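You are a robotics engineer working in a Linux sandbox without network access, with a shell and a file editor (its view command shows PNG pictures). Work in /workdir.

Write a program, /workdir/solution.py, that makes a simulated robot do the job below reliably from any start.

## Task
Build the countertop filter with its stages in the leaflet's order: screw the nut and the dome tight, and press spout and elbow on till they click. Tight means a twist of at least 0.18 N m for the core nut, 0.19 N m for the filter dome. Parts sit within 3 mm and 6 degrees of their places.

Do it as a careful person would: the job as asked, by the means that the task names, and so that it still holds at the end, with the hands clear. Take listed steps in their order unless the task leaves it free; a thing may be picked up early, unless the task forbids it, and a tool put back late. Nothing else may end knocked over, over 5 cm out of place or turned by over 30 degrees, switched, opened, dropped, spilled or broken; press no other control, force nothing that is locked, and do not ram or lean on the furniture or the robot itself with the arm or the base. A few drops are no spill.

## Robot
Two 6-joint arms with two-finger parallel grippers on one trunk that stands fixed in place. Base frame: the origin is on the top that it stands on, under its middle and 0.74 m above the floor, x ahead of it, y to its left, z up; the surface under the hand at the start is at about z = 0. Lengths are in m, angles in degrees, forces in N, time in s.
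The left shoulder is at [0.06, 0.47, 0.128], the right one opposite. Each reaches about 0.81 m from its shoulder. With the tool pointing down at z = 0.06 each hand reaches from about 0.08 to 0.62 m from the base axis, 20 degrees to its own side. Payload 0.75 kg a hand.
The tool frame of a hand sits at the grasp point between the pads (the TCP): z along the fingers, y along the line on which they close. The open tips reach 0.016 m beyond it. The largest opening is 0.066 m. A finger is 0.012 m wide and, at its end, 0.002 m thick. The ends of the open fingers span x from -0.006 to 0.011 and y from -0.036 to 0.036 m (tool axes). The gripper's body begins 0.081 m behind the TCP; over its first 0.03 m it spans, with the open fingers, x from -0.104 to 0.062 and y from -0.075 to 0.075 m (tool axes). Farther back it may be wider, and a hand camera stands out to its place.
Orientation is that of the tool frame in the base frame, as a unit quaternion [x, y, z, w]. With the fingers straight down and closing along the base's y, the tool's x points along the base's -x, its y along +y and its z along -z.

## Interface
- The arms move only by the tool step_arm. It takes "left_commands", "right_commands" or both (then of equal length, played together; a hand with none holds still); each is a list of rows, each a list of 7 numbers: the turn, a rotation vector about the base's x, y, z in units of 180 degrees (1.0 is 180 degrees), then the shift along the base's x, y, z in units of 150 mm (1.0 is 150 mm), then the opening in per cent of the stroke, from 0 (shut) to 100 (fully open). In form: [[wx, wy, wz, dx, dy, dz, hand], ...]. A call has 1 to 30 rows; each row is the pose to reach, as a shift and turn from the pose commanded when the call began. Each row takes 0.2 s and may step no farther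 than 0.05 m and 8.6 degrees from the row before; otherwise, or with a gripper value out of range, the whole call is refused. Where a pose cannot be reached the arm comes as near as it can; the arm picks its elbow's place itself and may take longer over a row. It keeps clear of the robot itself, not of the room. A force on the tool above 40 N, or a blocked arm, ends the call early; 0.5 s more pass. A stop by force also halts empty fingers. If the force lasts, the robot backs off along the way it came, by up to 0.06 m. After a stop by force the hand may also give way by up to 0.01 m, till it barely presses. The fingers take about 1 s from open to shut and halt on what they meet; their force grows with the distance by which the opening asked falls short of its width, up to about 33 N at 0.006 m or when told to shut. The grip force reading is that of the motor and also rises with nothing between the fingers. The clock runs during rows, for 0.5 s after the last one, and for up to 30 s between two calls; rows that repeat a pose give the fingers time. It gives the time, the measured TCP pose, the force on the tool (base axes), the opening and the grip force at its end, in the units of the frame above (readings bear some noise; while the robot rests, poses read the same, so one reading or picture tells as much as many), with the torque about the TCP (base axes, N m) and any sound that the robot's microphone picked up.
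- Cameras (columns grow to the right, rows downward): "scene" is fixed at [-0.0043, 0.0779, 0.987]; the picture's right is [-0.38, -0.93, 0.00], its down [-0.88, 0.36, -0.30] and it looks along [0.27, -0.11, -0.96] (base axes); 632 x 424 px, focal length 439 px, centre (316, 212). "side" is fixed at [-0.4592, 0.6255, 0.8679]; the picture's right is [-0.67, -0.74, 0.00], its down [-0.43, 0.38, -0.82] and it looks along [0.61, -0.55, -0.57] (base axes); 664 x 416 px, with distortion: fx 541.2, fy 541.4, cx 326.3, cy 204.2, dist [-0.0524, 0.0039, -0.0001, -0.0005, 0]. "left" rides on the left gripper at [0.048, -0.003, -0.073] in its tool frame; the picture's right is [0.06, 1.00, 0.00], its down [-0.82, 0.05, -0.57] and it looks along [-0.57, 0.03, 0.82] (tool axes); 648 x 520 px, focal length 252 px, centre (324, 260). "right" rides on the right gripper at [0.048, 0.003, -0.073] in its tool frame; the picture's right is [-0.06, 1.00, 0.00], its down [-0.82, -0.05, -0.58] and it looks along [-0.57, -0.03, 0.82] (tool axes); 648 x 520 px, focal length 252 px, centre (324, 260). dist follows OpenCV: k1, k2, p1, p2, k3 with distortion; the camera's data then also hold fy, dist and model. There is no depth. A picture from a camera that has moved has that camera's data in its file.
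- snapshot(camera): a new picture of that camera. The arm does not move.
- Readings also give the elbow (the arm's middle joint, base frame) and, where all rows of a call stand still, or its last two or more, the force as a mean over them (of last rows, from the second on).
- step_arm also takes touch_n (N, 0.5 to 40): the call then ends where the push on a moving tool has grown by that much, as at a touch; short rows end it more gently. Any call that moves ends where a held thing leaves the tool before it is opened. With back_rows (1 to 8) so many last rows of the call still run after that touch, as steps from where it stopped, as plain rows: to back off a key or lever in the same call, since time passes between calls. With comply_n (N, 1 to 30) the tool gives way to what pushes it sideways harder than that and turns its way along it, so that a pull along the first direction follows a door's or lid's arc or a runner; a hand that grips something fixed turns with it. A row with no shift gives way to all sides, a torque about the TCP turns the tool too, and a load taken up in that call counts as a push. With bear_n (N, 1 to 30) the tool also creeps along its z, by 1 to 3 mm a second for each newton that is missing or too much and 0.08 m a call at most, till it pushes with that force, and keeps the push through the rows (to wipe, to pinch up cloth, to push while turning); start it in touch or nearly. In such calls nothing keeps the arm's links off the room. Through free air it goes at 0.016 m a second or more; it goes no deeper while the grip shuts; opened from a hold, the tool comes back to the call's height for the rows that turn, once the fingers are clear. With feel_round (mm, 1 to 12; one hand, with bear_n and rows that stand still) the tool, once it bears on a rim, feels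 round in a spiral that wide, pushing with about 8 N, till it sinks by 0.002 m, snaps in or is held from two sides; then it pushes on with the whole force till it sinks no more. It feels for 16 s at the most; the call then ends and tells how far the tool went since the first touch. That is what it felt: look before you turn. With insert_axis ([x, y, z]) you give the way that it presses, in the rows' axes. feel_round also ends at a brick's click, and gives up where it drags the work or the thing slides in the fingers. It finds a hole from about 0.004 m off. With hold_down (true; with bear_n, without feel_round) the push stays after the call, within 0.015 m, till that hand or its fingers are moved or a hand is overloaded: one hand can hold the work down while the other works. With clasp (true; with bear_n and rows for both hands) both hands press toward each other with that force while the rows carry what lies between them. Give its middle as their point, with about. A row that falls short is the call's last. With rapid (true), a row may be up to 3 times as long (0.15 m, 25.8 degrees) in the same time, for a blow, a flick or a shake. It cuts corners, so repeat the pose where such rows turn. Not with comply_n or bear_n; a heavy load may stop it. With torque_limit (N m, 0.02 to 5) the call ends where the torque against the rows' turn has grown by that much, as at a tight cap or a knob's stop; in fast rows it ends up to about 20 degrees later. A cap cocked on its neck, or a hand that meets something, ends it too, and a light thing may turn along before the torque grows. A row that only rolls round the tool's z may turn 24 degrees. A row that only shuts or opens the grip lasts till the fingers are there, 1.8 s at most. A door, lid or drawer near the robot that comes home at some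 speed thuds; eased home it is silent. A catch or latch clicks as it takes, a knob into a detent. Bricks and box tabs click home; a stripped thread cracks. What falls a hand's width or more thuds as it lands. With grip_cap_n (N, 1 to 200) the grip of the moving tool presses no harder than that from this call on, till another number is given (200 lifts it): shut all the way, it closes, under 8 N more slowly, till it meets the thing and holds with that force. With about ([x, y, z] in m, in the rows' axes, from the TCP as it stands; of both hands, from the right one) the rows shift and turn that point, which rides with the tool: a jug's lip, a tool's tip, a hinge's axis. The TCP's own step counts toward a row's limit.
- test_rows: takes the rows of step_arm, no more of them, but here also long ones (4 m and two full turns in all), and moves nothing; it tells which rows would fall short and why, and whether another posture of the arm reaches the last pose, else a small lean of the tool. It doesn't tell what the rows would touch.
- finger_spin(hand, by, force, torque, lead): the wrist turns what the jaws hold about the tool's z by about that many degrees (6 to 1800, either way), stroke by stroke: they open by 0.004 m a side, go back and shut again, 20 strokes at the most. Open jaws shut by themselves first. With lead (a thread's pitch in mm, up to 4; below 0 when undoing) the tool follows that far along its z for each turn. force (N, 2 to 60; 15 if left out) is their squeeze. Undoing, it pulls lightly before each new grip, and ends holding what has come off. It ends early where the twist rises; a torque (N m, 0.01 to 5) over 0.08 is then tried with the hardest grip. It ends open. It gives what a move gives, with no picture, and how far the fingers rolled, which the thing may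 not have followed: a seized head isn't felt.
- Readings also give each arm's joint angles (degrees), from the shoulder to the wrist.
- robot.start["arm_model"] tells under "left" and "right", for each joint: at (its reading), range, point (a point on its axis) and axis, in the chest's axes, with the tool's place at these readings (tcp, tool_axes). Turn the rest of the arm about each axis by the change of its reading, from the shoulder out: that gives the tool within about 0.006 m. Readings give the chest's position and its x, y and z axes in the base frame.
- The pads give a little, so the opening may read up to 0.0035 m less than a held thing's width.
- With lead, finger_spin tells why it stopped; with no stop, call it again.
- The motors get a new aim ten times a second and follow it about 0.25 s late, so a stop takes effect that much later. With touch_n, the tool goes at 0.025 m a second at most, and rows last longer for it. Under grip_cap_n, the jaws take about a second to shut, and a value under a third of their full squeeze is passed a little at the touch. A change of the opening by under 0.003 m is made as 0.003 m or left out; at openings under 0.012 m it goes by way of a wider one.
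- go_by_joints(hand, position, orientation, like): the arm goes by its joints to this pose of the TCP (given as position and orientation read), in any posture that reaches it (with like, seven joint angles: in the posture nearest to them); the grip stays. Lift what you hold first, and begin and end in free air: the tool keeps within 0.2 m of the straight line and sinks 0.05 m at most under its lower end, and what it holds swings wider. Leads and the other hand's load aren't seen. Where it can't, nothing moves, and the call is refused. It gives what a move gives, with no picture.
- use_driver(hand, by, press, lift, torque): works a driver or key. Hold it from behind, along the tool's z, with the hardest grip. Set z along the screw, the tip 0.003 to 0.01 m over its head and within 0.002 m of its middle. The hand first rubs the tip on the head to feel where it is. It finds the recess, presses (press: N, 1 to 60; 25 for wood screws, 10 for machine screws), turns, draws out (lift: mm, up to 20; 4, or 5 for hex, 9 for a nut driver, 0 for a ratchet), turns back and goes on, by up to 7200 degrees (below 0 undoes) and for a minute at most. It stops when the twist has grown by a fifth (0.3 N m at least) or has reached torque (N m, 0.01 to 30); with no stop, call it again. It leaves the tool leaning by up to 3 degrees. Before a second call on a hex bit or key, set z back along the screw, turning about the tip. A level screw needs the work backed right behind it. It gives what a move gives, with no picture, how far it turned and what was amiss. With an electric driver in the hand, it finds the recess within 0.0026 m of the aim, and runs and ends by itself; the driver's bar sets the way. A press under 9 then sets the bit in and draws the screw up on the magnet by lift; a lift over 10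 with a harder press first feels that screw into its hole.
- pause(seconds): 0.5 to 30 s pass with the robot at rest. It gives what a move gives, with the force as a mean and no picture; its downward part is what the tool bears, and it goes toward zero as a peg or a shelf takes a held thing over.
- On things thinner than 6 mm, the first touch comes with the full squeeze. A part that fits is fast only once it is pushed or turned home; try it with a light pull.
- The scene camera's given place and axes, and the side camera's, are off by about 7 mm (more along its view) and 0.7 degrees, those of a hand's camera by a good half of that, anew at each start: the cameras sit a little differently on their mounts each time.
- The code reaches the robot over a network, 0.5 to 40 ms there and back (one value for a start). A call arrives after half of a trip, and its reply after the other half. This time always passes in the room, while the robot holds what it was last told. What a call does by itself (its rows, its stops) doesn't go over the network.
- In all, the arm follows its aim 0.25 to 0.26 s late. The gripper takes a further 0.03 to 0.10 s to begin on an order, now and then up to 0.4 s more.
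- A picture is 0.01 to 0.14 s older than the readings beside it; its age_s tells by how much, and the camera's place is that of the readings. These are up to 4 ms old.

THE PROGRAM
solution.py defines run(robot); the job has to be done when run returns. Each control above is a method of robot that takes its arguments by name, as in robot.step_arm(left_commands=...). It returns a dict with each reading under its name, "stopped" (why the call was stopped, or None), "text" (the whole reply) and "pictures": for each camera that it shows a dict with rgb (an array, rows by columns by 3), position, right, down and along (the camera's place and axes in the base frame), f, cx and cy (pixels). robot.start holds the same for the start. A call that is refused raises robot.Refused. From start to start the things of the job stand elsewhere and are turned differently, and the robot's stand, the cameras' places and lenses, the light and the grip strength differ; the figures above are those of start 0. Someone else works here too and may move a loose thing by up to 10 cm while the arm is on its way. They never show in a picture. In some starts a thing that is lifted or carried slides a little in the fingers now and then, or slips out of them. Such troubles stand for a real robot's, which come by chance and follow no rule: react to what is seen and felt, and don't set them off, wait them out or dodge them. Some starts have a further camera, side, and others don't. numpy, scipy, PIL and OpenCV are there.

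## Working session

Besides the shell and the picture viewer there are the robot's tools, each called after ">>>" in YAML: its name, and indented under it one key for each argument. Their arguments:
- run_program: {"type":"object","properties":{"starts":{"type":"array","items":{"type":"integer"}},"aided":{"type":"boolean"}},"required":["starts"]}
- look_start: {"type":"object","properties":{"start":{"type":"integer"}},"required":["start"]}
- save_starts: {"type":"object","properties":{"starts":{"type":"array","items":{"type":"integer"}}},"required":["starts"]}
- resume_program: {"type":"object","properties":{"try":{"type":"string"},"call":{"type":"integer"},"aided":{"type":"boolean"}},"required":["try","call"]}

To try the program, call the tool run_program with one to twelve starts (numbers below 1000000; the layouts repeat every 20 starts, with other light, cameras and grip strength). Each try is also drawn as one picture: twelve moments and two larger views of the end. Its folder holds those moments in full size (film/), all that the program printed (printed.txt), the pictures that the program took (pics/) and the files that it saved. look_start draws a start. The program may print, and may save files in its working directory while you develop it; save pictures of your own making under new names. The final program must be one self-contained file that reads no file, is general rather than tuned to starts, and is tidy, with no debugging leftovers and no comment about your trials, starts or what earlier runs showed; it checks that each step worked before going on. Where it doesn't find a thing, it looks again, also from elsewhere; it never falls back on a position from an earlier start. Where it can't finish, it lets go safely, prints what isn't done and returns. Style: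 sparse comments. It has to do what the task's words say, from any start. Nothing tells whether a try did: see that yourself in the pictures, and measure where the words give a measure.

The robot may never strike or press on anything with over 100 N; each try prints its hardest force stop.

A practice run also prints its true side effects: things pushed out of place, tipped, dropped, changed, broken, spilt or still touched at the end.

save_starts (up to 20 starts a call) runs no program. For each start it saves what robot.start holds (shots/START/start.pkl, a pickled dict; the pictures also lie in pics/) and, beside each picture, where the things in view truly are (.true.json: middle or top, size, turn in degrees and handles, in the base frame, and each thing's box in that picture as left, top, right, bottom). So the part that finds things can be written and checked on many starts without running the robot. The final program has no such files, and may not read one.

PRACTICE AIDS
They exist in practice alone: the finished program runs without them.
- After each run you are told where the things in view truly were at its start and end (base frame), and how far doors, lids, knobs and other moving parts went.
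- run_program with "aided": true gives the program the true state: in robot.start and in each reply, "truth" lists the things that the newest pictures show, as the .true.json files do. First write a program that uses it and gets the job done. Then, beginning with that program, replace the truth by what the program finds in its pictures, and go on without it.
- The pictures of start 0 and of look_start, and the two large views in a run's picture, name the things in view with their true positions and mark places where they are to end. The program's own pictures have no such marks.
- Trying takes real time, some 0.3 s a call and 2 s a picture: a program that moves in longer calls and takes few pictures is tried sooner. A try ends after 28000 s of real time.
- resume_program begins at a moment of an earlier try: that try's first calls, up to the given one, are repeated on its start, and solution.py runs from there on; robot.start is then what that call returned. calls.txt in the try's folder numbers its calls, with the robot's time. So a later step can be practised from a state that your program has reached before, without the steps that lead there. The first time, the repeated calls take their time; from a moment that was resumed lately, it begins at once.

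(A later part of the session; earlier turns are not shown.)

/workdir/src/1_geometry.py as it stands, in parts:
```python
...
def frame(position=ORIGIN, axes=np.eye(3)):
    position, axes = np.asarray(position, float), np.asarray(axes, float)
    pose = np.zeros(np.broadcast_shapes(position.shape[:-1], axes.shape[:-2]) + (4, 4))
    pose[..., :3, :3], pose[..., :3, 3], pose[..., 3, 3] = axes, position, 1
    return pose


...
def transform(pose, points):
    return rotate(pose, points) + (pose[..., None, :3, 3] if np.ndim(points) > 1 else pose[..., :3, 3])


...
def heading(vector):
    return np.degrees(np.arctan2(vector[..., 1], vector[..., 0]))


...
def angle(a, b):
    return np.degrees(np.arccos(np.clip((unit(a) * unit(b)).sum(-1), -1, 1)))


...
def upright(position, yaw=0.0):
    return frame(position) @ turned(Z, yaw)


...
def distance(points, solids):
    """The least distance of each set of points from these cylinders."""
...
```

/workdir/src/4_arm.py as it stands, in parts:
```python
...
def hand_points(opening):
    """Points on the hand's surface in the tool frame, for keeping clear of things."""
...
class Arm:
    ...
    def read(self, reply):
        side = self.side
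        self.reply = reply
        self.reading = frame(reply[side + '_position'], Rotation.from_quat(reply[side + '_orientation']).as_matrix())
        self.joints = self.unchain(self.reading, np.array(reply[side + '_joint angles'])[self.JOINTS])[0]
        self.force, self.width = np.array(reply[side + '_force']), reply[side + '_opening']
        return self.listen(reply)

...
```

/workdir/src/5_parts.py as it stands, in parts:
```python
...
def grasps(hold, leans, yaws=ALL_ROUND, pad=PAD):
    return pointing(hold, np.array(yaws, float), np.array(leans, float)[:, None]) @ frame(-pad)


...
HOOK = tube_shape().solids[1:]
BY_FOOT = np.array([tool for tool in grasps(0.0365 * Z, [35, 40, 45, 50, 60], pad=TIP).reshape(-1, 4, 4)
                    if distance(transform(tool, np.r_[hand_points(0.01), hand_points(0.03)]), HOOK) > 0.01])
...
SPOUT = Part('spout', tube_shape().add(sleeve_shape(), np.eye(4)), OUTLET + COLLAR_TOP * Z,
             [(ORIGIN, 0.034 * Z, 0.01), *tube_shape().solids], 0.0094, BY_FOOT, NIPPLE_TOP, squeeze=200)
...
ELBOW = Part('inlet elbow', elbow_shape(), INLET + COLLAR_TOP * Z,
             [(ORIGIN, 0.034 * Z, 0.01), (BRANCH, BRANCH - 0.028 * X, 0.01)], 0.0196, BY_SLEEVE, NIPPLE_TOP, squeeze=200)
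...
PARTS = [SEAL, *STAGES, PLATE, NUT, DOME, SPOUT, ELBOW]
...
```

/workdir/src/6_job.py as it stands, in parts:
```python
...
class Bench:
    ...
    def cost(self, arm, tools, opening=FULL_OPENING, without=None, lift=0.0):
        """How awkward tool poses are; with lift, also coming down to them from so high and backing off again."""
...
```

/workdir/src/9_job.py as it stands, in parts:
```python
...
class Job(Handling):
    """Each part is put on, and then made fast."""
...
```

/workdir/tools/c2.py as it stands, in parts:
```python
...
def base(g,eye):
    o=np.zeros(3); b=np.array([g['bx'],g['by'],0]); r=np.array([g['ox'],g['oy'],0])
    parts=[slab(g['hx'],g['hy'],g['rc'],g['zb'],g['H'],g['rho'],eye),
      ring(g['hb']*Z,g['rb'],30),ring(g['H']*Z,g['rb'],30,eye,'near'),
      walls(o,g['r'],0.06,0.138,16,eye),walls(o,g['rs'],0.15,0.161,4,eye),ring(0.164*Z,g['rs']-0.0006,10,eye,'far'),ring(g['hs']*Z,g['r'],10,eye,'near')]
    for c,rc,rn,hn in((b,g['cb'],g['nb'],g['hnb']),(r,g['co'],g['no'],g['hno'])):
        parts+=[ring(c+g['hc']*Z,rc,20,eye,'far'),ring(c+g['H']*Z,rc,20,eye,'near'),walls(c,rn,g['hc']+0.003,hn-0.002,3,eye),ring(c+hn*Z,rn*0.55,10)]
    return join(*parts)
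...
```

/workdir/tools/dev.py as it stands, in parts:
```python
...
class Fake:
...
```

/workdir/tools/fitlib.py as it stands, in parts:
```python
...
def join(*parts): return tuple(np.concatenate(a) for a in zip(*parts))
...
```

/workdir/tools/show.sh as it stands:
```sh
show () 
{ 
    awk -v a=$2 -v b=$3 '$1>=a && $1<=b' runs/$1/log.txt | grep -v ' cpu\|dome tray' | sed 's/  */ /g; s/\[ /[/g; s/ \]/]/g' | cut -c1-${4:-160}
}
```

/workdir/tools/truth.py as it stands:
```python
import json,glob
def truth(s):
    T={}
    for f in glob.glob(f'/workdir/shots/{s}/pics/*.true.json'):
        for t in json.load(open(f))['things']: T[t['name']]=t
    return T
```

View /workdir/v/a.png

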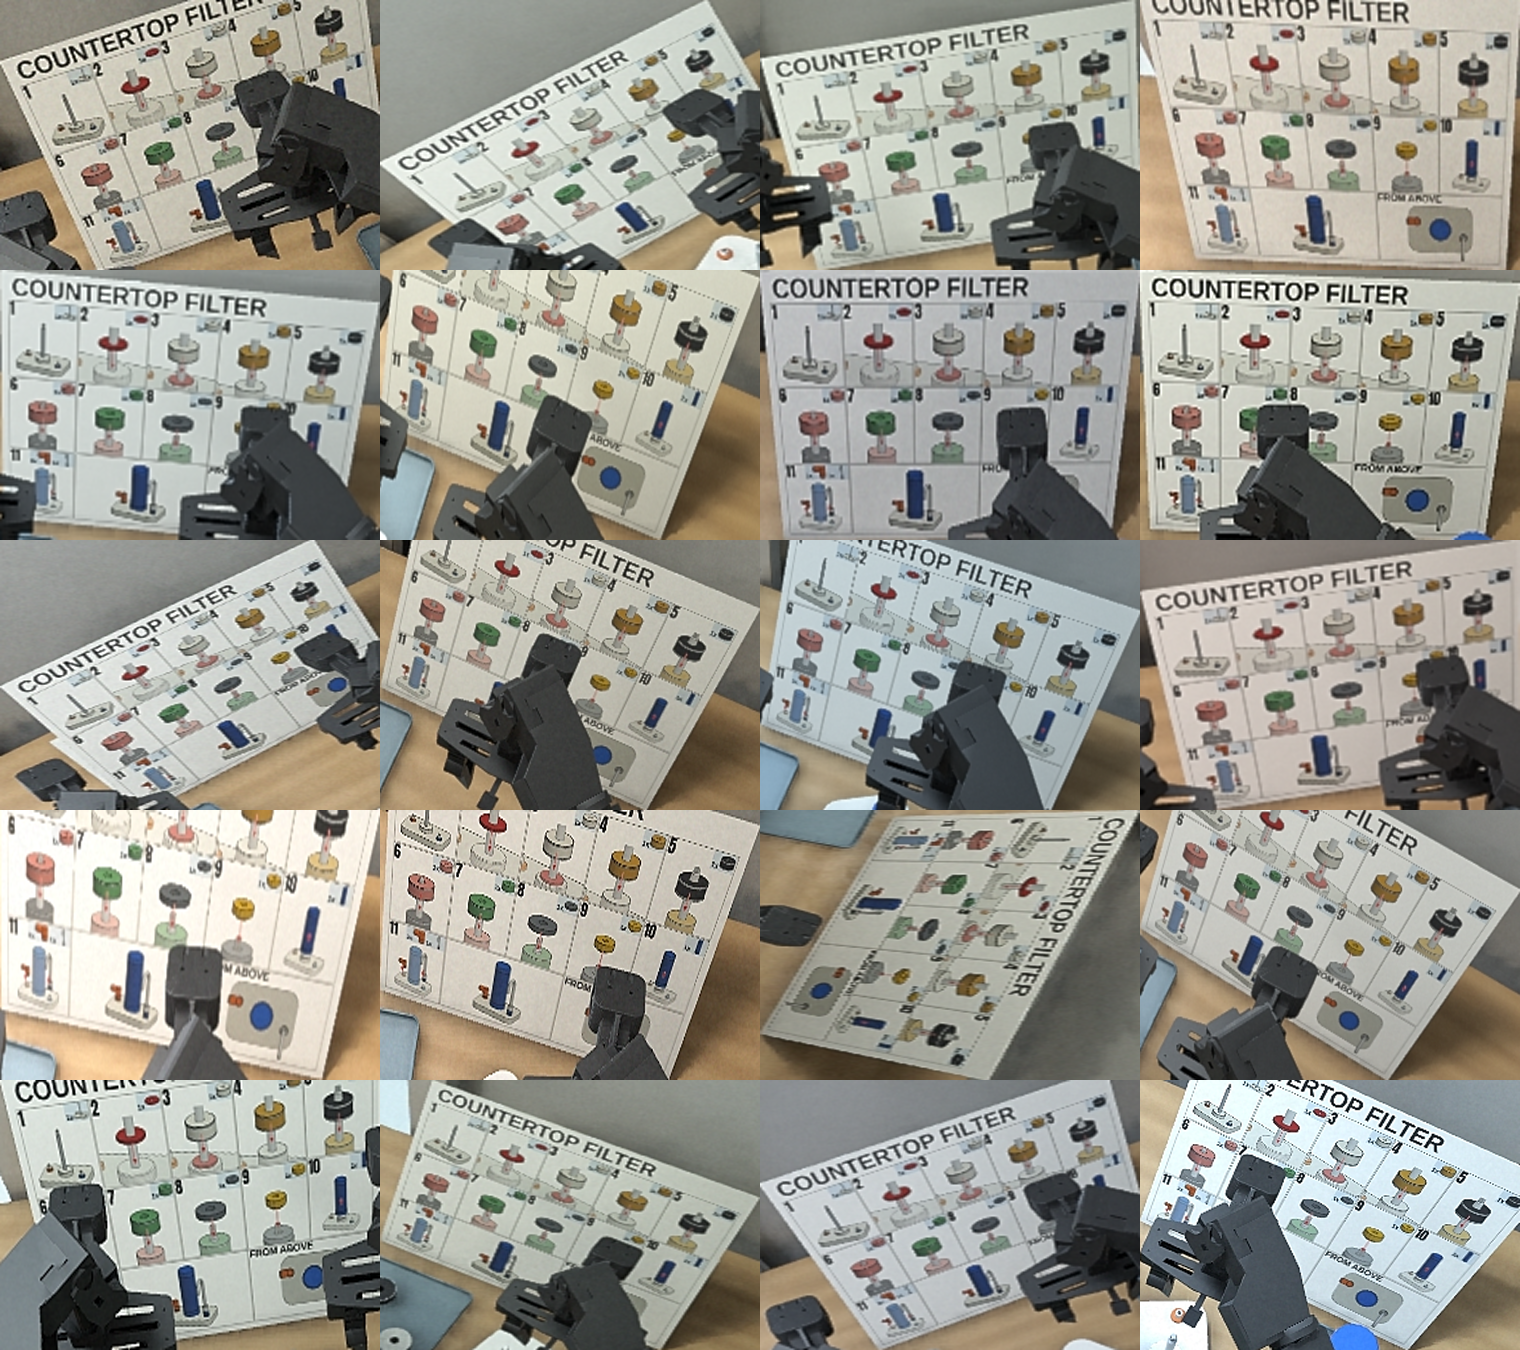

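```bash
cd /workdir; . tools/show.sh; grep -n "=====\|TROUBLE" runs/030_start10/log.txt | cut -c1-120; show 030_start10 105 178 200; ls runs/030_start10/fits | tr '\n' ' '
```

```text
39: 20  46.1 ===== filter dome
71: 48  78.5 ===== filter dome above
123: 99 143.5 ===== filter dome snug
131:109 156.2 ===== spout
151:132 196.0 ===== spout above
175:168 236.2 TROUBLE the spout is held up above its seat
207:195 272.4 ===== spout above
219:205 283.5 TROUBLE the spout is not to be seen on the base
231:211 293.1 ===== spout
236:215 308.6 TROUBLE the spout is not where it was
105 150.5 TRUE filter base [0.364, -0.064, 0.082] yaw 11.00 tilt 0 [0.0, 0.164]
105 150.5 TRUE filter dome [0.364, -0.064, 0.106] yaw -83.00 tilt 0 [0.024, 0.187]
107 151.9 base q 0.99 n 96 c 0.31 [370.01 -54.16 -0.32] tilt [0.01 -0.01] yaw 10.4 moved [0.04 0.65 -0.03]
107 151.9 seated q 0.73 n 111 c 0.52 [367.85 -57.05 23.55] tilt [0.8 1.43] yaw 1.0 off [-2.16 -2.89 -0.13] [-1.49 0.68 -9.33]
109 156.2 ===== spout
109 156.2 travel right [354.66 -379.88 277.84] margin 8.9 [33.95 118.24] 13
111 159.6 spot inlet elbow q 0.80 n 30 c 0.57 [270.11 -381.78 3.81] tilt [0.05 0.01] yaw -92.3
111 159.6 spot pressure plate q 0.98 n 56 c 0.80 [242.09 -239.86 12.56] tilt [0.02 -0.08] yaw 0.0
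111 159.6 plan spout (np.int64(111),) 5.37
111 159.6 travel right [362.24 -372.2 165.68] margin 4.5 [123.84 29.53] 27
113 167.0 spout q 0.75 n 88 c 0.25 [388.6 -372.68 2.38] tilt [-1.38 -0.24] yaw -92.7 moved [-2.44 -0.34 -1.7]
119 173.0 settle 5 [1.53 -0.02 -1.87] [-0.3 -0.02 0.14]
120 174.8 lower 4.85 push -0.5 [1.35 0.78] [0.01 0.02 -0.1] [0.6 1.7 3.1] 31.10
121 176.1 lower 0.02 push 0.1 [-0.22 0.82] [-0.11 0.01 -0.14] [0.4 1. 2.5] 31.10
121 176.1 settle 0 [-0.22 0.82 -0.02] [-0.11 0.01 -0.14]
122 177.2 gripped 8.20 28.00
123 179.0 travel right [456.91 -69.52 172.72] margin 4.0 [48.77 15.28] 47
126 190.2 held q 0.70 n 61 c 1.00 [457.6 -62.62 160.8] tilt [-0.66 18.02] yaw 100.7 moved [1.83 0.55 -3.5] [-0.15 -3.01 -0.23]
126 190.2 base q 0.71 n 290 c 0.26 [369.82 -54.16 0.23] tilt [-0.01 -0.08] yaw 10.4 moved [-0.19 -0.01 0.55]
126 190.2 misplaced [27.17 53.54 3.19]
131 196.0 settle 5 [-0.34 0.7 -0.47] [-0.21 -0.04 -0.05]
132 196.0 held q 0.74 n 58 c 1.00 [435.02 -62.94 161.55] tilt [-7.13 19.84] yaw 100.1 moved [0.15 0.09 1.25] [0.21 0.45 0.95]
132 196.0 base q 0.66 n 243 c 0.21 [370.08 -54.49 0.49] tilt [0.02 0.24] yaw 10.4 moved [0.25 -0.33 0.26]
132 196.0 misplaced [0.65 50.35 0.67]
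132 196.0 ===== spout above
132 196.0 lower 18.89 push 0.3 [-0.61 0.48] [-0.45 -0.5 -0.97] [6.1 6.2 -1.6] 8.20
133 198.2 lower 11.41 push 0.3 [-1.04 -0.21] [-0.03 0.13 -0.2] [11.6 7.7 2.] 8.20
134 199.5 lower 6.52 push 1.8 [-0.1 -0.01] [0.07 0.13 0.35] [11.4 7.8 2.7] 8.20
135 200.8 lower 6.12 push 3.6 [0.97 -2.36] [-1.11 0.24 0.13] [6.6 3.9 11.5] 8.20
136 202.0 lower 6.17 push 7.9 [2.21 -2.65] [-0.53 0.13 -0.39] [-5.2 -4.2 6.] 8.20
143 208.7 settle 5 [-0.06 0.4 1.45] [0.07 0.01 0.01]
143 208.7 lower 8.72 push 0.1 [-0.06 0.4] [0.07 0.01 0.01] [-8.2 -8.6 -3.3] 8.20
144 210.1 lower 6.14 push 3.9 [-0.7 -2.94] [-0.85 0.19 0.04] [6.1 4.7 10.8] 8.20
145 211.2 lower 6.24 push 8.1 [0.59 -2.03] [-0.67 -0.12 -0.02] [-4.6 -5. 8.5] 8.20
149 215.4 settle 3 [-0.39 -0.42 0.33] [0.1 -0.01 0.27]
149 215.4 lower 9.91 push -0.2 [-0.39 -0.42] [0.1 -0.01 0.27] [13.2 9. 2.] 8.20
150 216.8 lower 5.99 push 0.9 [0.25 -1.35] [-0.39 0.46 -0.33] [11.4 7.6 3.5] 8.20
151 218.1 lower 5.72 push 3.3 [0.9 -3.58] [-1.13 0.43 0.] [-0.5 1.1 7.3] 8.20
152 219.2 lower 5.62 push 7.8 [1.19 -3.27] [-0.94 0.1 0.11] [-6.3 -4.2 7.9] 8.20
156 223.2 settle 3 [-0.02 -0.07 0.72] [-0.04 0.13 -0.21]
156 223.2 lower 8.91 push 0.8 [-0.02 -0.07] [-0.04 0.13 -0.21] [-4.2 -3.9 -0.5] 8.20
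157 224.5 lower 5.55 push 3.3 [-0.56 -2.31] [-0.8 0.49 -0.24] [6.6 5.3 9.2] 8.20
158 225.9 lower 5.54 push 6.4 [-0.36 -2.51] [-0.87 0.38 -0.09] [1.3 0.3 9.] 8.20
165 232.6 settle 5 [-1.31 -0.56 -0.56] [-0.19 0.38 0.25]
165 232.6 lower 10.10 push 0.3 [-1.31 -0.56] [-0.19 0.38 0.25] [0.8 1.3 3.8] 8.20
166 233.9 lower 5.76 push 2.1 [-1.55 -1.18] [-0.61 0.1 0.18] [5.8 4.9 9.1] 8.20
167 235.3 lower 5.67 push 3.2 [-0.14 -0.99] [-0.73 0.55 -0.08] [3.8 2.4 11.6] 8.20
168 236.2 lower 5.58 push 7.8 [-0.07 -1.49] [-0.48 0.38 -0.44] [-4.6 -5.5 11.] 8.20
168 236.2 TROUBLE the spout is held up above its seat
171 239.8 travel right [200. -460.1 288.] margin 15.8 [8.53 40.81] 22
173 245.0 base [369.57 -54.41 0.] 11.56
173 245.0 sediment stage [344. 143.] [0.4, 0.11, 0.11, 0.1]
173 245.0 alloy stage [251. 269.] [0.5, 0.08, 0.05, 0.03]
173 245.0 carbon stage [410. 206.] [0.39, 0.18, 0.18, 0.17]
173 245.0 mineral stage [251. 143.] [0.37, 0.13, 0.08, 0.08]
173 245.0 stone stage [341. 269.] [0.33, 0.06, 0.03, 0.0]
173 245.0 inlet elbow [272. -370.] [0.17, 0.07, 0.04]
173 245.0 core seal [290. 206.] [0.62, 0.22, 0.21, 0.13]
173 245.0 core nut [239. -310.] [0.59]
173 245.0 pressure plate [242. -244.] [0.35, 0.19, 0.18, 0.18]
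173 245.0 travel right [455.28 -68.77 175.32] margin 4.0 [41.7 15.28] 22
175 254.3 held q 0.65 n 54 c 1.00 [454.78 -64.43 156.2] tilt [-9.77 17.02] yaw 102.1 moved [2.41 0.3 -0.11] [-1.35 2.04 3.37]
175 254.3 base q 0.75 n 280 c 0.27 [369.66 -54.53 0.52] tilt [0.01 -0.01] yaw 10.4 moved [0.09 -0.12 0.51]
175 254.3 misplaced [16.5 46.41 3.42]
178 258.1 settle 3 [-0. 0.07 0.43] [0.24 -0.1 0.45]
004_mount.jpg 006_base.jpg 008_base.jpg 010_base.jpg 012_base.jpg 014_base.jpg 016_base.jpg 018_base.jpg 020_spot_spout.jpg 022_spot_filter_dome.jpg 024_filter_dome.jpg 033_base.jpg 033_held.jpg 037_base.jpg 037_held.jpg 041_base.jpg 041_held.jpg 045_base.jpg 045_held.jpg 048_base.jpg 048_held.jpg 055_base.jpg 055_held.jpg 060_base.jpg 060_held.jpg 066_base.jpg 066_seated.jpg 070_base.jpg 070_seated.jpg 080_base.jpg 080_seated.jpg 089_base.jpg 089_seated.jpg 098_base.jpg 098_seated.jpg 107_base.jpg 107_seated.jpg 111_spot_inlet_elbow.jpg 111_spot_pressure_plate.jpg 113_spout.jpg 126_base.jpg 126_held.jpg 132_base.jpg 132_held.jpg 175_base.jpg 175_held.jpg 179_base.jpg 179_held.jpg 185_base.jpg 185_held.jpg 192_base.jpg 192_held.jpg 195_base.jpg 195_held.jpg 205_base.jpg 205_seated.jpg 215_spout.jpg 
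```

```bash
cd /workdir; python3 - <<'E'
import cv2,numpy as np
a=[cv2.imread(f'runs/030_start10/fits/{n}.jpg') for n in ('113_spout','132_held','132_base','195_held')]
a=[cv2.resize(x,None,fx=0.7,fy=0.7,interpolation=cv2.INTER_AREA) for x in a]
cv2.imwrite('v/a.png',np.vstack([np.hstack(a[:2]),np.hstack(a[2:])]))
E
```

```text
(no output)
```

View /workdir/v/a.png

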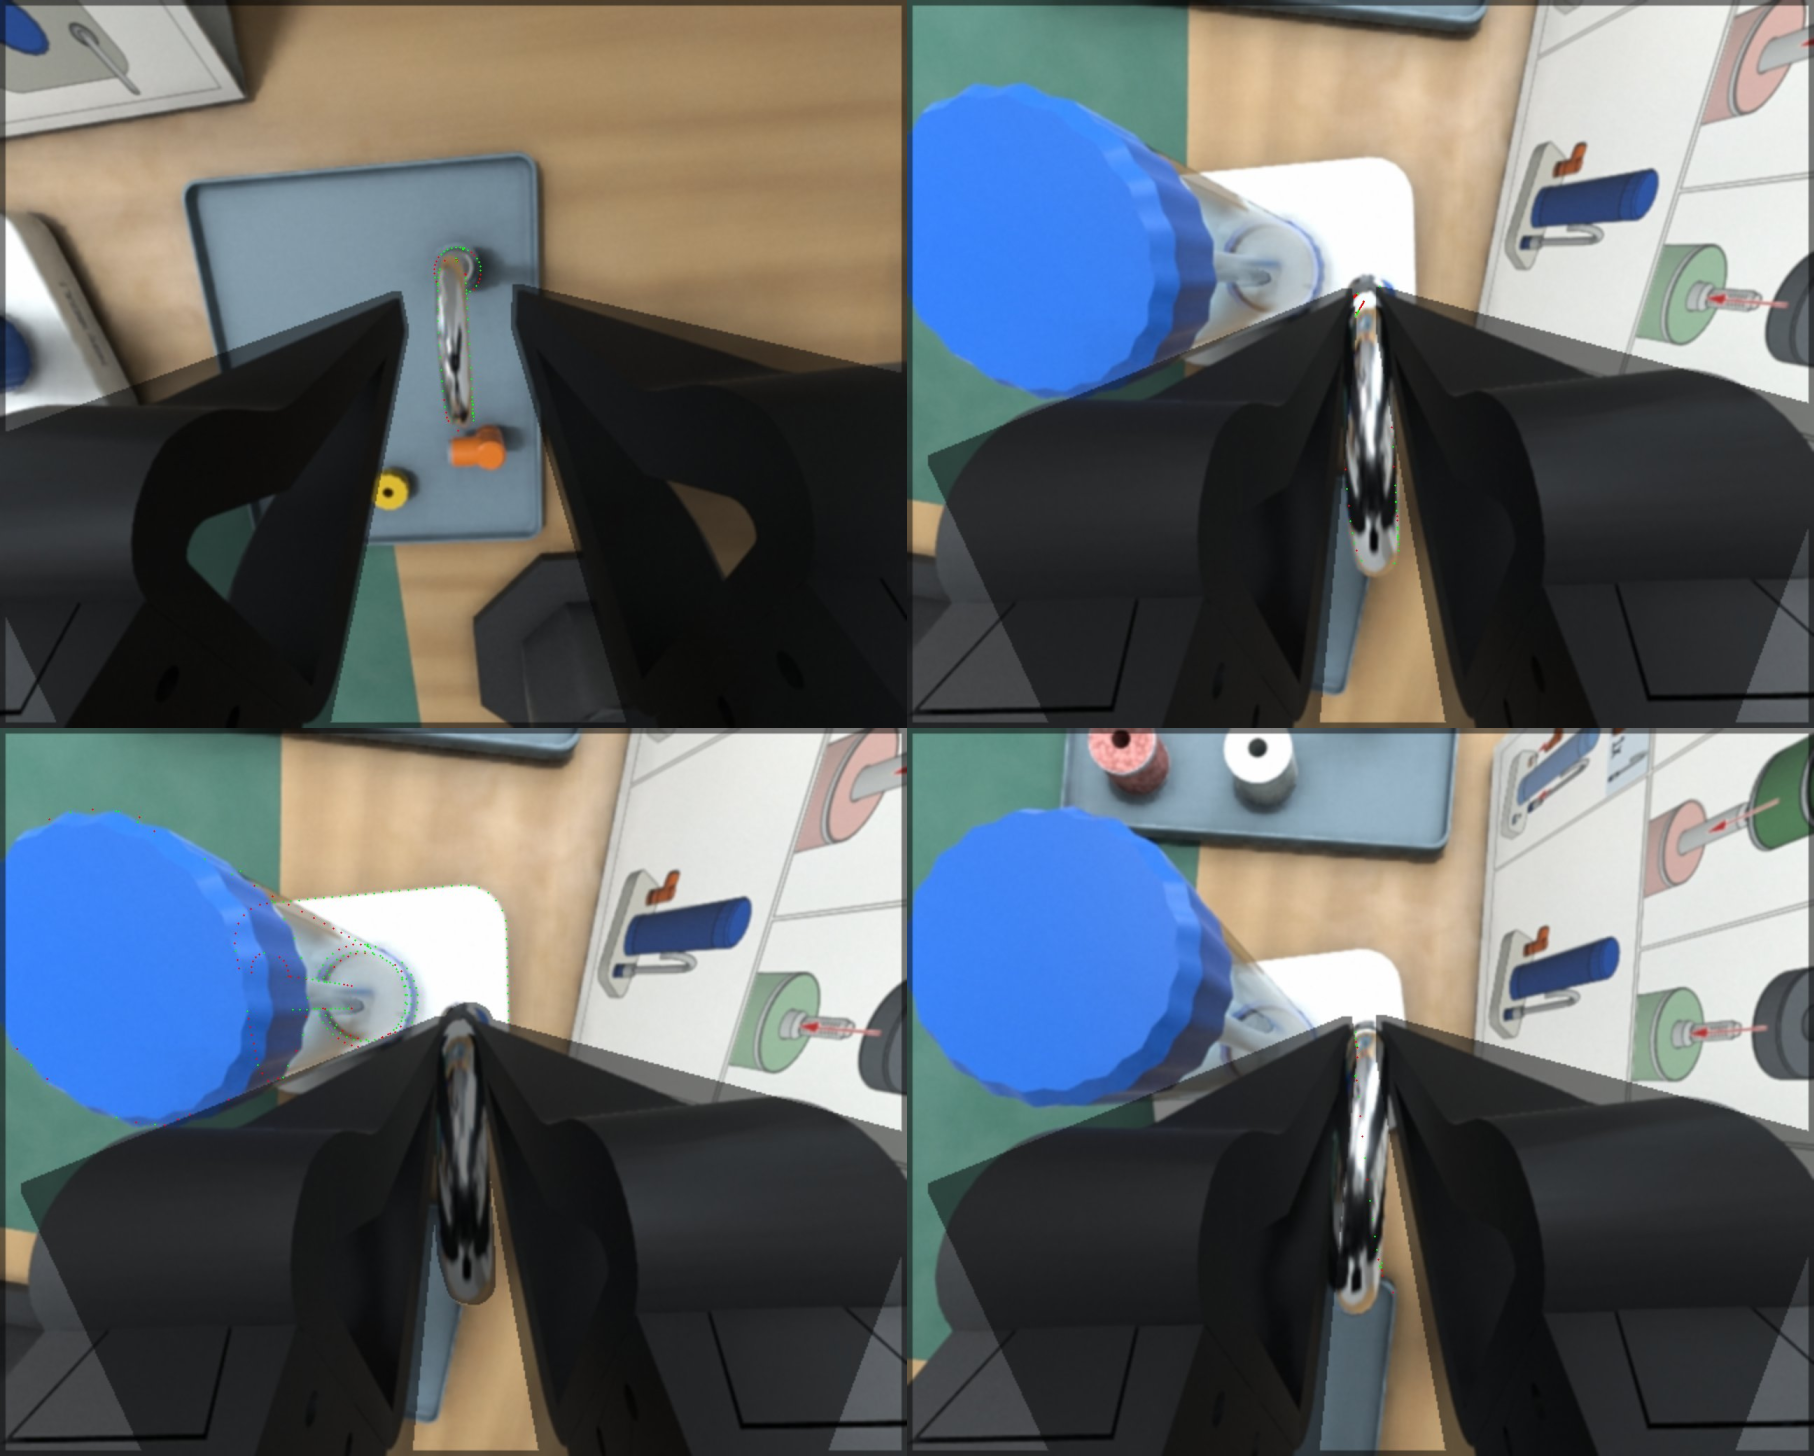

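```bash
cd /workdir; cat tools/g1.py; echo ------; cat tools/sim.py; echo ------; cat tools/g2.py
```

```text
exec(open('/workdir/tools/dev.py').read())
print('foot', len(BY_FOOT), {int(round(angle(t[:3,2],-Z))):None for t in BY_FOOT})
for L in (35,40,45,50,60): print(L,[int(round(heading(t[:3,2])))%360 for t in BY_FOOT if abs(angle(t[:3,2],-Z)-L)<1])
for s in range(20):
    T=truth(s); job=Job(Fake(pickle.load(open('/workdir/shots/%d/start.pkl'%s,'rb'))))
    job.base=upright(T['filter base']['centre'][:2]+[0],T['filter base']['yaw']); job.built=PARTS[:9]; job.far=0.48
    for p in (SPOUT,ELBOW):
        t=T.get(p.name); job.places[p]=upright(t['centre'][:2]+[p.rests],t['yaw'])@frame(0.0256*Y if p is SPOUT else 0.009*X)
    out=[]
    for p in (SPOUT,ELBOW):
        arm=job.arms['right']
        there=job.cost(arm,job.base@p.seat@p.grasps,p.width+0.01,p,p.entry+0.015-p.level); here=job.cost(arm,job.places[p]@p.grasps,p.width+0.02,p,0.05)
        c=here+there; w=p.weak
        f=lambda m:(lambda k:'%.1f+%.1f(l%d y%d)'%(here[k],there[k],angle(p.grasps[k][:3,2],-Z),(heading(p.grasps[k][:,1])-90)%360))(np.where(m,c,np.inf).argmin()) if np.isfinite(c[m].min()) else 'none'
        presses=BY_FOOT if p is SPOUT else grasps(0.034*Z,[10,15,20,25,35],pad=TIP).reshape(-1,4,4)
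        pr=['%.1f'%job.cost(a,job.base@p.seat@presses,0.025 if p is SPOUT else 0,p,0.03).min() for a in job.arms.values()]
        out+=['|',f(~w),f(w),'press',*pr]
        if p is SPOUT: out+=['j5 %d'%arm.solve(job.places[p]@BY_NECK[2])[0][5]]
        job.built=job.built+[p]; job.places.pop(p)
    print(s,'yaw',int(T['filter base']['yaw']),*out)
------
# crude dry run: ideal robot with backlash, vision stubbed; only to catch exceptions and bad plans
exec(open('/workdir/tools/dev.py').read())
import traceback
st0=pickle.load(open('/workdir/shots/0/start.pkl','rb'))
PIC={c:dict(p) for c,p in st0['pictures'].items()}
class Sim:
    class Refused(Exception): pass
    def __init__(s,start):
        s.start=start; s.A={h:Arm(Fake(start),h) for h in('left','right')}
        s.cmd={h:frame(a.reading[:3,3]+0.008*Z,np.diag([-1.,1,-1])) for h,a in s.A.items()}; s.q={h:a.joints for h,a in s.A.items()}; s.qc=dict(s.q); s.w={h:0.066 for h in s.A}; s.t=0; s.text=''
    def reply(s):
        r=dict(t=s.t,stopped='the torque grew' if 'torque' in s.text else None,text=s.text); s.text=''
        for h,a in s.A.items():
            P=a.chain(s.q[h])[0]; j=np.zeros(7); j[a.JOINTS]=s.q[h]
            r.update({h+'_position':P[:3,3],h+'_orientation':Rotation.from_matrix(P[:3,:3]).as_quat(),h+'_joint angles':j,h+'_force':[0,0,0],h+'_ft_torque':[0,0,0],h+'_opening':s.w[h],h+'_gripper_force':0})
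        DEV['t']=float(s.t); DEV['n']+=1
        return r
    def step_arm(s,**k):
        for h,a in s.A.items():
            rows=k.get(h+'_commands')
            if rows is None: continue
            assert len(rows)<=30; P0=s.cmd[h]; prev=P0
            for r in np.array(rows):
                P=nudge(P0,np.r_[r[:3]*np.pi,r[3:6]*0.15]); g=gap(prev,P); prev=P
                if np.linalg.norm(g[3:])>0.05 or np.degrees(np.linalg.norm(g[:3]))>(24 if angle(unit(g[:3]),P[:3,2])%180<1 or angle(unit(g[:3]),-P[:3,2])<1 else 8.6): print('REFUSED',g); raise s.Refused('step')
                s.qc[h]=a.unchain(P,s.qc[h])[0]; qs=s.qc[h]+a.SAG*a.give(s.qc[h]); s.q[h]=np.clip(s.q[h],qs-a.SLACK,qs+a.SLACK)
                assert 0<=r[6]<=100.001
                s.w[h]=r[6]/100*0.066 if r[6]>0 else NOW[0].width-0.001; s.t+=0.2
            s.cmd[h]=P; s.t+=0.6
            if 'torque_limit' in k:
                s.strokes=getattr(s,'strokes',0)+1
                if s.strokes>2: s.text='torque'; JOB[0].places[NOW[0]]=JOB[0].base@NOW[0].seat
                if s.strokes>3: s.strokes=0
            if NOW[0] is ELBOW and not JOB[0].held and k.get('grip_cap_n')==10: s.press=1
            elif getattr(s,'press',0) and a.chain(s.q[h])[0][2,3]<0.082: s.text='heard: snap'; s.press=0
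            if NOW[0] in (SPOUT,ELBOW) and JOB[0].held and (JOB[0].firm or h=='left' or getattr(JOB[0],'again',0)) and a.chain(s.q[h])[0][2,3]+JOB[0].grasp[2,3]*0 and (JOB[0].arms[h].tool_at(s.q[h])@JOB[0].grasp)[2,3]<0.0295 and np.linalg.norm((JOB[0].arms[h].tool_at(s.q[h])@JOB[0].grasp-JOB[0].base@NOW[0].seat)[:2,3])<0.01: s.text='heard: snap'
        return s.reply()
    def finger_spin(s,**k): s.t+=20; s.text=SPUN; return s.reply()
    def pause(s,**k): return s.reply()
    def snapshot(s,camera):
        p=dict(PIC[camera])
        if camera in s.A:
            a=s.A[camera]; C=a.chain(s.q[camera])[0]@a.given_mount; p.update(position=C[:3,3],right=C[:3,0],down=C[:3,1],along=C[:3,2])
        return dict(pictures={camera:p},text='',stopped=None)
SPUN='the twist rose to 0.3 N m'
NOW=[SEAL]; JOB=[None]; TR={}
class Fit:
    def __init__(s,views,shape,start,sigma,prior=None,**k):
        s.pose=start; s.quality=.9; s.count=150; s.colour=.8; s.information=np.diag(spread(.1,.3)**-2.)
def search(views,shape,guess,sigma,count=0): return [guess]
def match(views,shape,poses,*a): return -np.linalg.norm(gap(poses,TR[SPOUT]),axis=1)
def scan(view,shape,low,high,height,yaws,step,keep=4):
    for p in PARTS:
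        if shape is p.shape or (p is SPOUT and shape is SOCKET): return [(0.6,TR[p])]
    return [(0.6,TR['base'])]
def note(*a): pass
def truly(*a): pass
def checkpoint(job,tag,**k): log('=====',tag)
Arm.find_mount=lambda s: True
_pick=Job.pick
def pick(s,arm,part): NOW[0]=part; JOB[0]=s; return _pick(s,arm,part)
Job.pick=pick
_ct=Job.come_to
def come_to(s,*a): s.again=NOW[0] is SPOUT; return _ct(s,*a)
Job.come_to=come_to
for a in sys.argv[1:]:
    if a.endswith('.py'): exec(open(a).read())
for s in [int(a) for a in sys.argv[1:] if a.isdigit()] or range(20):
    T=truth(s); os.system('rm -f /workdir/v/log.txt'); DEV['n']=0; NOW[0]=SEAL
    TR['base']=upright(T['filter base']['centre'][:2]+[0],T['filter base']['yaw'])
    for p in PARTS:
        t=T.get(p.name) or dict(centre=[0.42,0.19,0],yaw=0)
        TR[p]=upright(t['centre'][:2]+[p.rests],t['yaw'])@frame(0.0256*Y if p is SPOUT else 0.009*X if p is ELBOW else ORIGIN)
    t0=time.time(); sim=Sim(pickle.load(open('/workdir/shots/%d/start.pkl'%s,'rb')))
    try: run(sim)
    except Exception: traceback.print_exc(limit=-3)
    L=open('/workdir/v/log.txt').read().split('\n'); os.system('cp /workdir/v/log.txt /workdir/v/sim%d.txt'%s)
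    tight=[l[:4]+l.split('margin')[1].split()[0] for l in L if 'margin -' in l]+['D'+L[k+1][:3]+':'+L[k+1].split()[-1] for k,l in enumerate(L) if 'detour' in l]; plans=[l.split()[-1] for l in L if ' plan ' in l]
    print(s,'calls',DEV['n'],'t %.0f'%sim.t,'cpu %.0f'%(time.time()-t0),'tight',tight,'plans',' '.join(plans[-2:]),[l[10:] for l in L if 'TROUBLE' in l][:3],flush=True)
------
exec(open('/workdir/tools/dev.py').read())
def views(run,ids):
    d='/workdir/runs/'+run; ck=sorted(glob.glob(d+'/ck_*dome_above.pkl'))[0]; L=calls(d); job,_=restore(None,ck); a=job.arms['right']; out=[]
    for i in ids:
        j=i-1
        while 'right_opening' not in L[j][2]: j-=1
        a.read(L[j][2])
        class R:
            def snapshot(s,camera): return decode(L[i][2])
        a.robot=R(); v=a.look(); out.append((job,v,a.tool))
    return out
if __name__=='__main__':
  ims=[]
  for run,i,lev in (('030_start8',74,.0305),('030_start5',59,.0305),('030_start3',61,.0305),('030_start3',81,.026),('030_start7',457,.0305),('030_start5',69,.028)):
    job,v,tool=views(run,[i])[0]
    sh=job.assembly(); whole=v.free.copy(); mask(v,placed(DOME.bulk,job.base@DOME.seat))
    f=refine([v],sh,job.base,spread((.3,.3,3),(3,3,1)),4000); v.free=whole
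    pose=f.pose@frame(lev*Z); print(run,i,f.quality,1000*f.pose[:3,3],np.degrees(f.pose[:2,2]))
    ims.append(draw(v,DOME.shape,pose,crop=(200,80,450,340),sc=2))
  grid(ims,3)
```

```bash
cd /workdir; cat > tools/g5.py <<'E'
exec(open('/workdir/tools/dev.py').read())
def clearhook(T): return distance(transform(T, np.r_[hand_points(0.012), hand_points(0.03)]), HOOK) > 0.004
fam={}
for h in (0.06,0.08,0.1):
    G=grasps(h*Z,[30,40,50,60,70]).reshape(-1,4,4)
    G=np.array([g for g in G if clearhook(g)])
    eye=transform(G,np.array([0.048,0,-0.073]))
    vis=distance(np.linspace(eye,0.02*Z,40,axis=1),HOOK)>0.004
    fam['h%d'%(1000*h)]=G[vis]
fam['neck-10']=grasps(0.108*Z,[-10],[-90])[:,0]; fam['neck>=0']=grasps(0.108*Z,range(0,41,10),[-90])[:,0]; fam['neck-20']=grasps(0.108*Z,[-20],[-90])[:,0]
fam['foot']=BY_FOOT
print({k:len(v) for k,v in fam.items()})
for s in range(20):
    T=truth(s); job=Job(Fake(pickle.load(open('/workdir/shots/%d/start.pkl'%s,'rb'))))
    job.base=upright(T['filter base']['centre'][:2]+[0],T['filter base']['yaw']); job.built=PARTS[:9]; job.far=0.48
    for p in (SPOUT,ELBOW):
        t=T.get(p.name); job.places[p]=upright(t['centre'][:2]+[p.rests],t['yaw'])@frame(0.0256*Y if p is SPOUT else 0.009*X)
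    out=[]; p=SPOUT; arm=job.arms['right']
    for k,G in fam.items():
        there=job.cost(arm,job.base@p.seat@G,p.width+0.01,p,p.entry+0.015-p.level); here=job.cost(arm,job.places[p]@G,p.width+0.02,p,0.05)
        c=here+there; i=c.argmin()
        out.append('%s %.1f(l%d y%d)'%(k,c[i],angle(G[i][:3,2],-Z),(heading(G[i][:,1])-90)%360) if c[i]<20 else '%s -[%.0f]'%(k,min(there.min(),99)))
    print(s,'b',np.round(job.base[:2,3],2),int(T['filter base']['yaw']),'sp',int(T['spout']['yaw']),' | '.join(out))
E
python3 tools/g5.py
```

```text
{'h60': 110, 'h80': 97, 'h100': 17, 'neck-10': 1, 'neck>=0': 5, 'neck-20': 1, 'foot': 111}
0 b [ 0.24 -0.06] 132 sp -87 h60 3.4(l30 y220) | h80 4.2(l40 y200) | h100 -[3] | neck-10 5.0(l10 y270) | neck>=0 5.1(l0 y270) | neck-20 -[99] | foot 3.0(l35 y200)
1 b [ 0.34 -0.12] -154 sp -84 h60 2.9(l30 y220) | h80 5.2(l40 y90) | h100 -[3] | neck-10 -[3] | neck>=0 -[3] | neck-20 -[2] | foot 5.0(l35 y229)
2 b [ 0.18 -0.03] -22 sp -90 h60 2.8(l40 y180) | h80 2.8(l40 y190) | h100 -[99] | neck-10 -[99] | neck>=0 -[99] | neck-20 -[99] | foot 2.6(l35 y180)
3 b [0.21 0.05] -37 sp -91 h60 2.7(l40 y180) | h80 2.7(l40 y190) | h100 6.3(l70 y90) | neck-10 5.2(l10 y270) | neck>=0 5.9(l0 y270) | neck-20 4.8(l20 y270) | foot 2.5(l35 y180)
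4 b [ 0.36 -0.04] 96 sp -97 h60 4.5(l40 y239) | h80 4.7(l40 y239) | h100 -[2] | neck-10 -[99] | neck>=0 6.0(l20 y270) | neck-20 -[99] | foot 5.1(l40 y239)
5 b [ 0.26 -0.07] 84 sp -85 h60 3.9(l30 y229) | h80 6.2(l40 y90) | h100 -[3] | neck-10 5.1(l10 y270) | neck>=0 5.7(l0 y270) | neck-20 4.8(l20 y270) | foot 4.8(l35 y229)
6 b [ 0.31 -0.06] -97 sp -86 h60 2.9(l30 y220) | h80 2.9(l40 y220) | h100 -[2] | neck-10 4.9(l10 y270) | neck>=0 5.6(l0 y270) | neck-20 3.7(l20 y270) | foot 2.9(l35 y210)
7 b [ 0.22 -0.04] -111 sp -89 h60 2.8(l30 y220) | h80 3.3(l40 y229) | h100 -[2] | neck-10 4.7(l10 y270) | neck>=0 5.5(l0 y270) | neck-20 5.8(l20 y270) | foot 3.1(l35 y220)
8 b [ 0.23 -0.06] 5 sp -92 h60 4.7(l40 y160) | h80 4.9(l40 y90) | h100 -[3] | neck-10 4.5(l10 y270) | neck>=0 5.3(l0 y270) | neck-20 3.8(l20 y270) | foot 3.7(l35 y180)
9 b [ 0.3  -0.06] 130 sp -89 h60 2.8(l30 y220) | h80 3.2(l40 y220) | h100 -[3] | neck-10 -[99] | neck>=0 5.2(l0 y270) | neck-20 -[99] | foot 3.0(l35 y220)
10 b [ 0.37 -0.06] 30 sp -91 h60 -[30] | h80 5.4(l40 y90) | h100 -[27] | neck-10 5.1(l10 y270) | neck>=0 -[99] | neck-20 3.6(l20 y270) | foot -[35]
11 b [ 0.31 -0.05] 148 sp -85 h60 2.8(l30 y220) | h80 2.7(l40 y220) | h100 -[2] | neck-10 -[99] | neck>=0 5.1(l0 y270) | neck-20 -[99] | foot 2.7(l35 y210)
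12 b [ 0.26 -0.01] -46 sp -90 h60 2.8(l40 y210) | h80 2.8(l40 y210) | h100 12.7(l70 y90) | neck-10 5.1(l10 y270) | neck>=0 6.2(l0 y270) | neck-20 4.2(l20 y270) | foot 2.6(l35 y180)
13 b [ 0.36 -0.06] 40 sp -87 h60 -[29] | h80 4.7(l40 y90) | h100 -[26] | neck-10 -[99] | neck>=0 -[99] | neck-20 4.3(l20 y270) | foot -[34]
14 b [ 0.24 -0.05] 59 sp -89 h60 -[5] | h80 4.7(l40 y90) | h100 -[3] | neck-10 4.8(l10 y270) | neck>=0 5.5(l0 y270) | neck-20 3.7(l20 y270) | foot 18.0(l35 y250)
15 b [ 0.29 -0.08] 159 sp -90 h60 2.8(l30 y220) | h80 3.1(l40 y229) | h100 -[2] | neck-10 4.1(l10 y270) | neck>=0 4.8(l0 y270) | neck-20 5.2(l20 y270) | foot 2.9(l35 y180)
16 b [ 0.38 -0.06] 97 sp -90 h60 5.6(l30 y239) | h80 5.5(l40 y239) | h100 -[2] | neck-10 -[99] | neck>=0 6.5(l20 y270) | neck-20 -[99] | foot 5.3(l35 y239)
17 b [ 0.34 -0.04] 165 sp -90 h60 2.6(l30 y220) | h80 3.0(l40 y220) | h100 -[2] | neck-10 -[99] | neck>=0 4.9(l0 y270) | neck-20 -[99] | foot 2.8(l35 y220)
18 b [ 0.3  -0.05] -54 sp -93 h60 3.0(l30 y220) | h80 3.8(l40 y220) | h100 -[3] | neck-10 5.5(l10 y270) | neck>=0 6.6(l0 y270) | neck-20 4.2(l20 y270) | foot 3.1(l35 y220)
19 b [ 0.31 -0.07] -154 sp -91 h60 2.3(l30 y220) | h80 3.7(l40 y220) | h100 -[3] | neck-10 4.3(l10 y270) | neck>=0 5.1(l0 y270) | neck-20 3.5(l20 y270) | foot 3.5(l35 y220)
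```

```bash
cd /workdir; cat > tools/g6.py <<'E'
exec(open('/workdir/tools/dev.py').read())
def clearhook(T): return distance(transform(T, np.r_[hand_points(0.012), hand_points(0.03)]), HOOK) > 0.004
fam={}
for h in (0.06,0.08):
    G=grasps(h*Z,[30,40,50]).reshape(-1,4,4)
    G=np.array([g for g in G if clearhook(g)])
    eye=transform(G,np.array([0.048,0,-0.073]))
    vis=distance(np.linspace(eye,0.02*Z,40,axis=1),HOOK)>0.004
    fam['h%d'%(1000*h)]=G[vis]
    for L in (30,40,50): print(h,L,[int(round(heading(t[:3,2])))%360 for t in G[vis] if abs(angle(t[:3,2],-Z)-L)<1])
fam['neck']=grasps(0.108*Z,range(-10,41,10),[-90])[:,0]
fam['foot']=BY_FOOT
rng=np.random.default_rng(0); R=[]
for n in range(150):
    s=n%20; T=truth(s); job=Job(Fake(pickle.load(open('/workdir/shots/%d/start.pkl'%s,'rb'))))
    b=[rng.uniform(.18,.38),rng.uniform(-.11,.03),0]; y=rng.uniform(-180,180)
    job.base=upright(b,y); job.built=PARTS[:9]; job.far=0.48
    for p in (SPOUT,ELBOW):
        t=T.get(p.name); job.places[p]=upright(t['centre'][:2]+[p.rests],t['yaw'])@frame(0.0256*Y if p is SPOUT else 0.009*X)
    p=SPOUT; arm=job.arms['right']; row=[]
    for k,G in fam.items():
        there=job.cost(arm,job.base@p.seat@G,p.width+0.01,p,p.entry+0.015-p.level); here=job.cost(arm,job.places[p]@G,p.width+0.02,p,0.05)
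        row.append(min((here+there).min(),99))
    row+= [min(99,job.cost(a,job.base@p.seat@BY_FOOT,0.03,p,0.045).min()) for a in job.arms.values()]
    R.append(row)
    if row[3]>10: print(np.round(b[:2],2),int(y),np.round(row,1))
R=np.array(R); print((R<10).mean(0))
E
python3 tools/g6.py
```

```text
0.06 30 [220, 230, 240, 250, 260, 270, 280, 290, 300, 310, 320]
0.06 40 [0, 10, 20, 160, 170, 180, 190, 200, 210, 220, 230, 240, 250, 260, 270, 280, 290, 300, 310, 320, 330, 340, 350]
0.06 50 [0, 10, 20, 30, 150, 160, 170, 180, 190, 200, 210, 220, 230, 240, 250, 260, 270, 280, 290, 300, 310, 320, 330, 340, 350]
0.08 30 [270]
0.08 40 [90, 190, 200, 210, 220, 230, 240, 250, 260, 270, 280, 290, 300, 310, 320, 330, 340, 350]
0.08 50 [0, 10, 20, 90, 160, 170, 180, 190, 200, 210, 220, 230, 240, 250, 260, 270, 280, 290, 300, 310, 320, 330, 340, 350]
[0.18 0.  ] 148 [26.6 19.6 99.  31.   1.4  8.3]
[ 0.3  -0.01] 15 [64.8  5.2  4.  49.6  1.9 52.2]
[0.22 0.01] 14 [28.7  4.4  5.4 48.3  1.3 50.6]
[ 0.2  -0.02] 52 [34.9  5.   4.8 49.   1.2 23.6]
[ 0.38 -0.01] 54 [62.8 69.7 99.  47.   1.6 40.4]
[ 0.36 -0.08] 44 [34.9  5.8  5.  47.   1.7 23. ]
[ 0.3  -0.07] 61 [20.4  4.7 99.  23.1  1.1  5.3]
[0.27 0.02] 0 [27.6  4.9  4.1 47.2  1.9 46.7]
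[ 0.26 -0.01] 76 [26.2 16.6  7.4 36.3  1.2  6.1]
[ 0.19 -0.01] 41 [71.   4.8  4.9 83.   1.2 41.1]
[ 0.24 -0.03] 19 [ 6.3  4.4  3.7 65.1  1.7 52. ]
[0.26 0.  ] 45 [64.5  4.5 99.  49.4  1.2 41.4]
[ 0.37 -0.06] 18 [71.5  4.9  4.9 78.   2.9 70.2]
[0.28 0.03] 99 [26.  11.7  7.1 36.5  1.3  4.4]
[0.36 0.  ] 60 [62.8 65.5 99.  46.9  1.2 40.2]
[0.37 0.02] 89 [63.9 64.6 99.  47.7  1.1  6.3]
[0.26 0.02] 22 [64.7  5.2  4.  49.8  1.4 52.4]
[ 0.3  -0.08] 9 [ 4.4  4.5  3.7 13.5  2.4 18.7]
[0.28 0.  ] 37 [70.7  4.4 99.  83.2  1.2 69.7]
[ 0.38 -0.  ] -5 [63.2  4.9  4.7 47.5 10.7 49.9]
[ 0.25 -0.05] 14 [ 6.2  4.9  4.5 24.5  1.9 51.7]
[ 0.37 -0.04] 91 [20.2 16.7  7.1 27.7  1.   3.8]
[ 0.33 -0.05] 31 [64.9  5.1  4.  49.9  1.8 41.1]
[0.22 0.01] 23 [64.9  4.4  5.  49.5  1.2 51.9]
[ 0.37 -0.08] 4 [65.1  4.6  4.9 49.7  4.8 52.2]
[ 0.32 -0.02] 40 [64.3  4.7 99.  49.1  1.4 51.5]
[ 0.21 -0.03] 70 [20.1  4.4  4.6 25.5  1.2  5.7]
[ 0.34 -0.03] -8 [14.8  4.8  4.9 47.3  4.2 49.7]
[ 0.23 -0.01] 51 [45.6  5.1  4.  48.9  1.2 32.9]
[0.27 0.01] 65 [62.9 69.6 99.  47.1  1.2 23.2]
[ 0.35 -0.  ] 68 [62.9 64.8 99.  46.9  1.2 23. ]
[0.32 0.03] 26 [63.8  4.3 99.  77.6  1.7 71.2]
[0.38 0.01] 100 [34.3 14.1  7.3 36.7  1.   4.3]
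[ 0.21 -0.03] 12 [61.6  4.4 99.  36.1  1.7  2.5]
[ 0.3  -0.05] 41 [34.   4.4  3.6 49.7  1.5 24. ]
[ 0.23 -0.01] 70 [26.2  5.3  5.7 38.5  1.2  6.5]
[0.22 0.03] 61 [63.6  6.1 99.  47.9  1.3 40.2]
[0.29 0.01] -4 [ 5.5  4.7  4.6 24.3  2.2  3.6]
[0.76 0.91 0.84 0.75 0.74 0.82]
```

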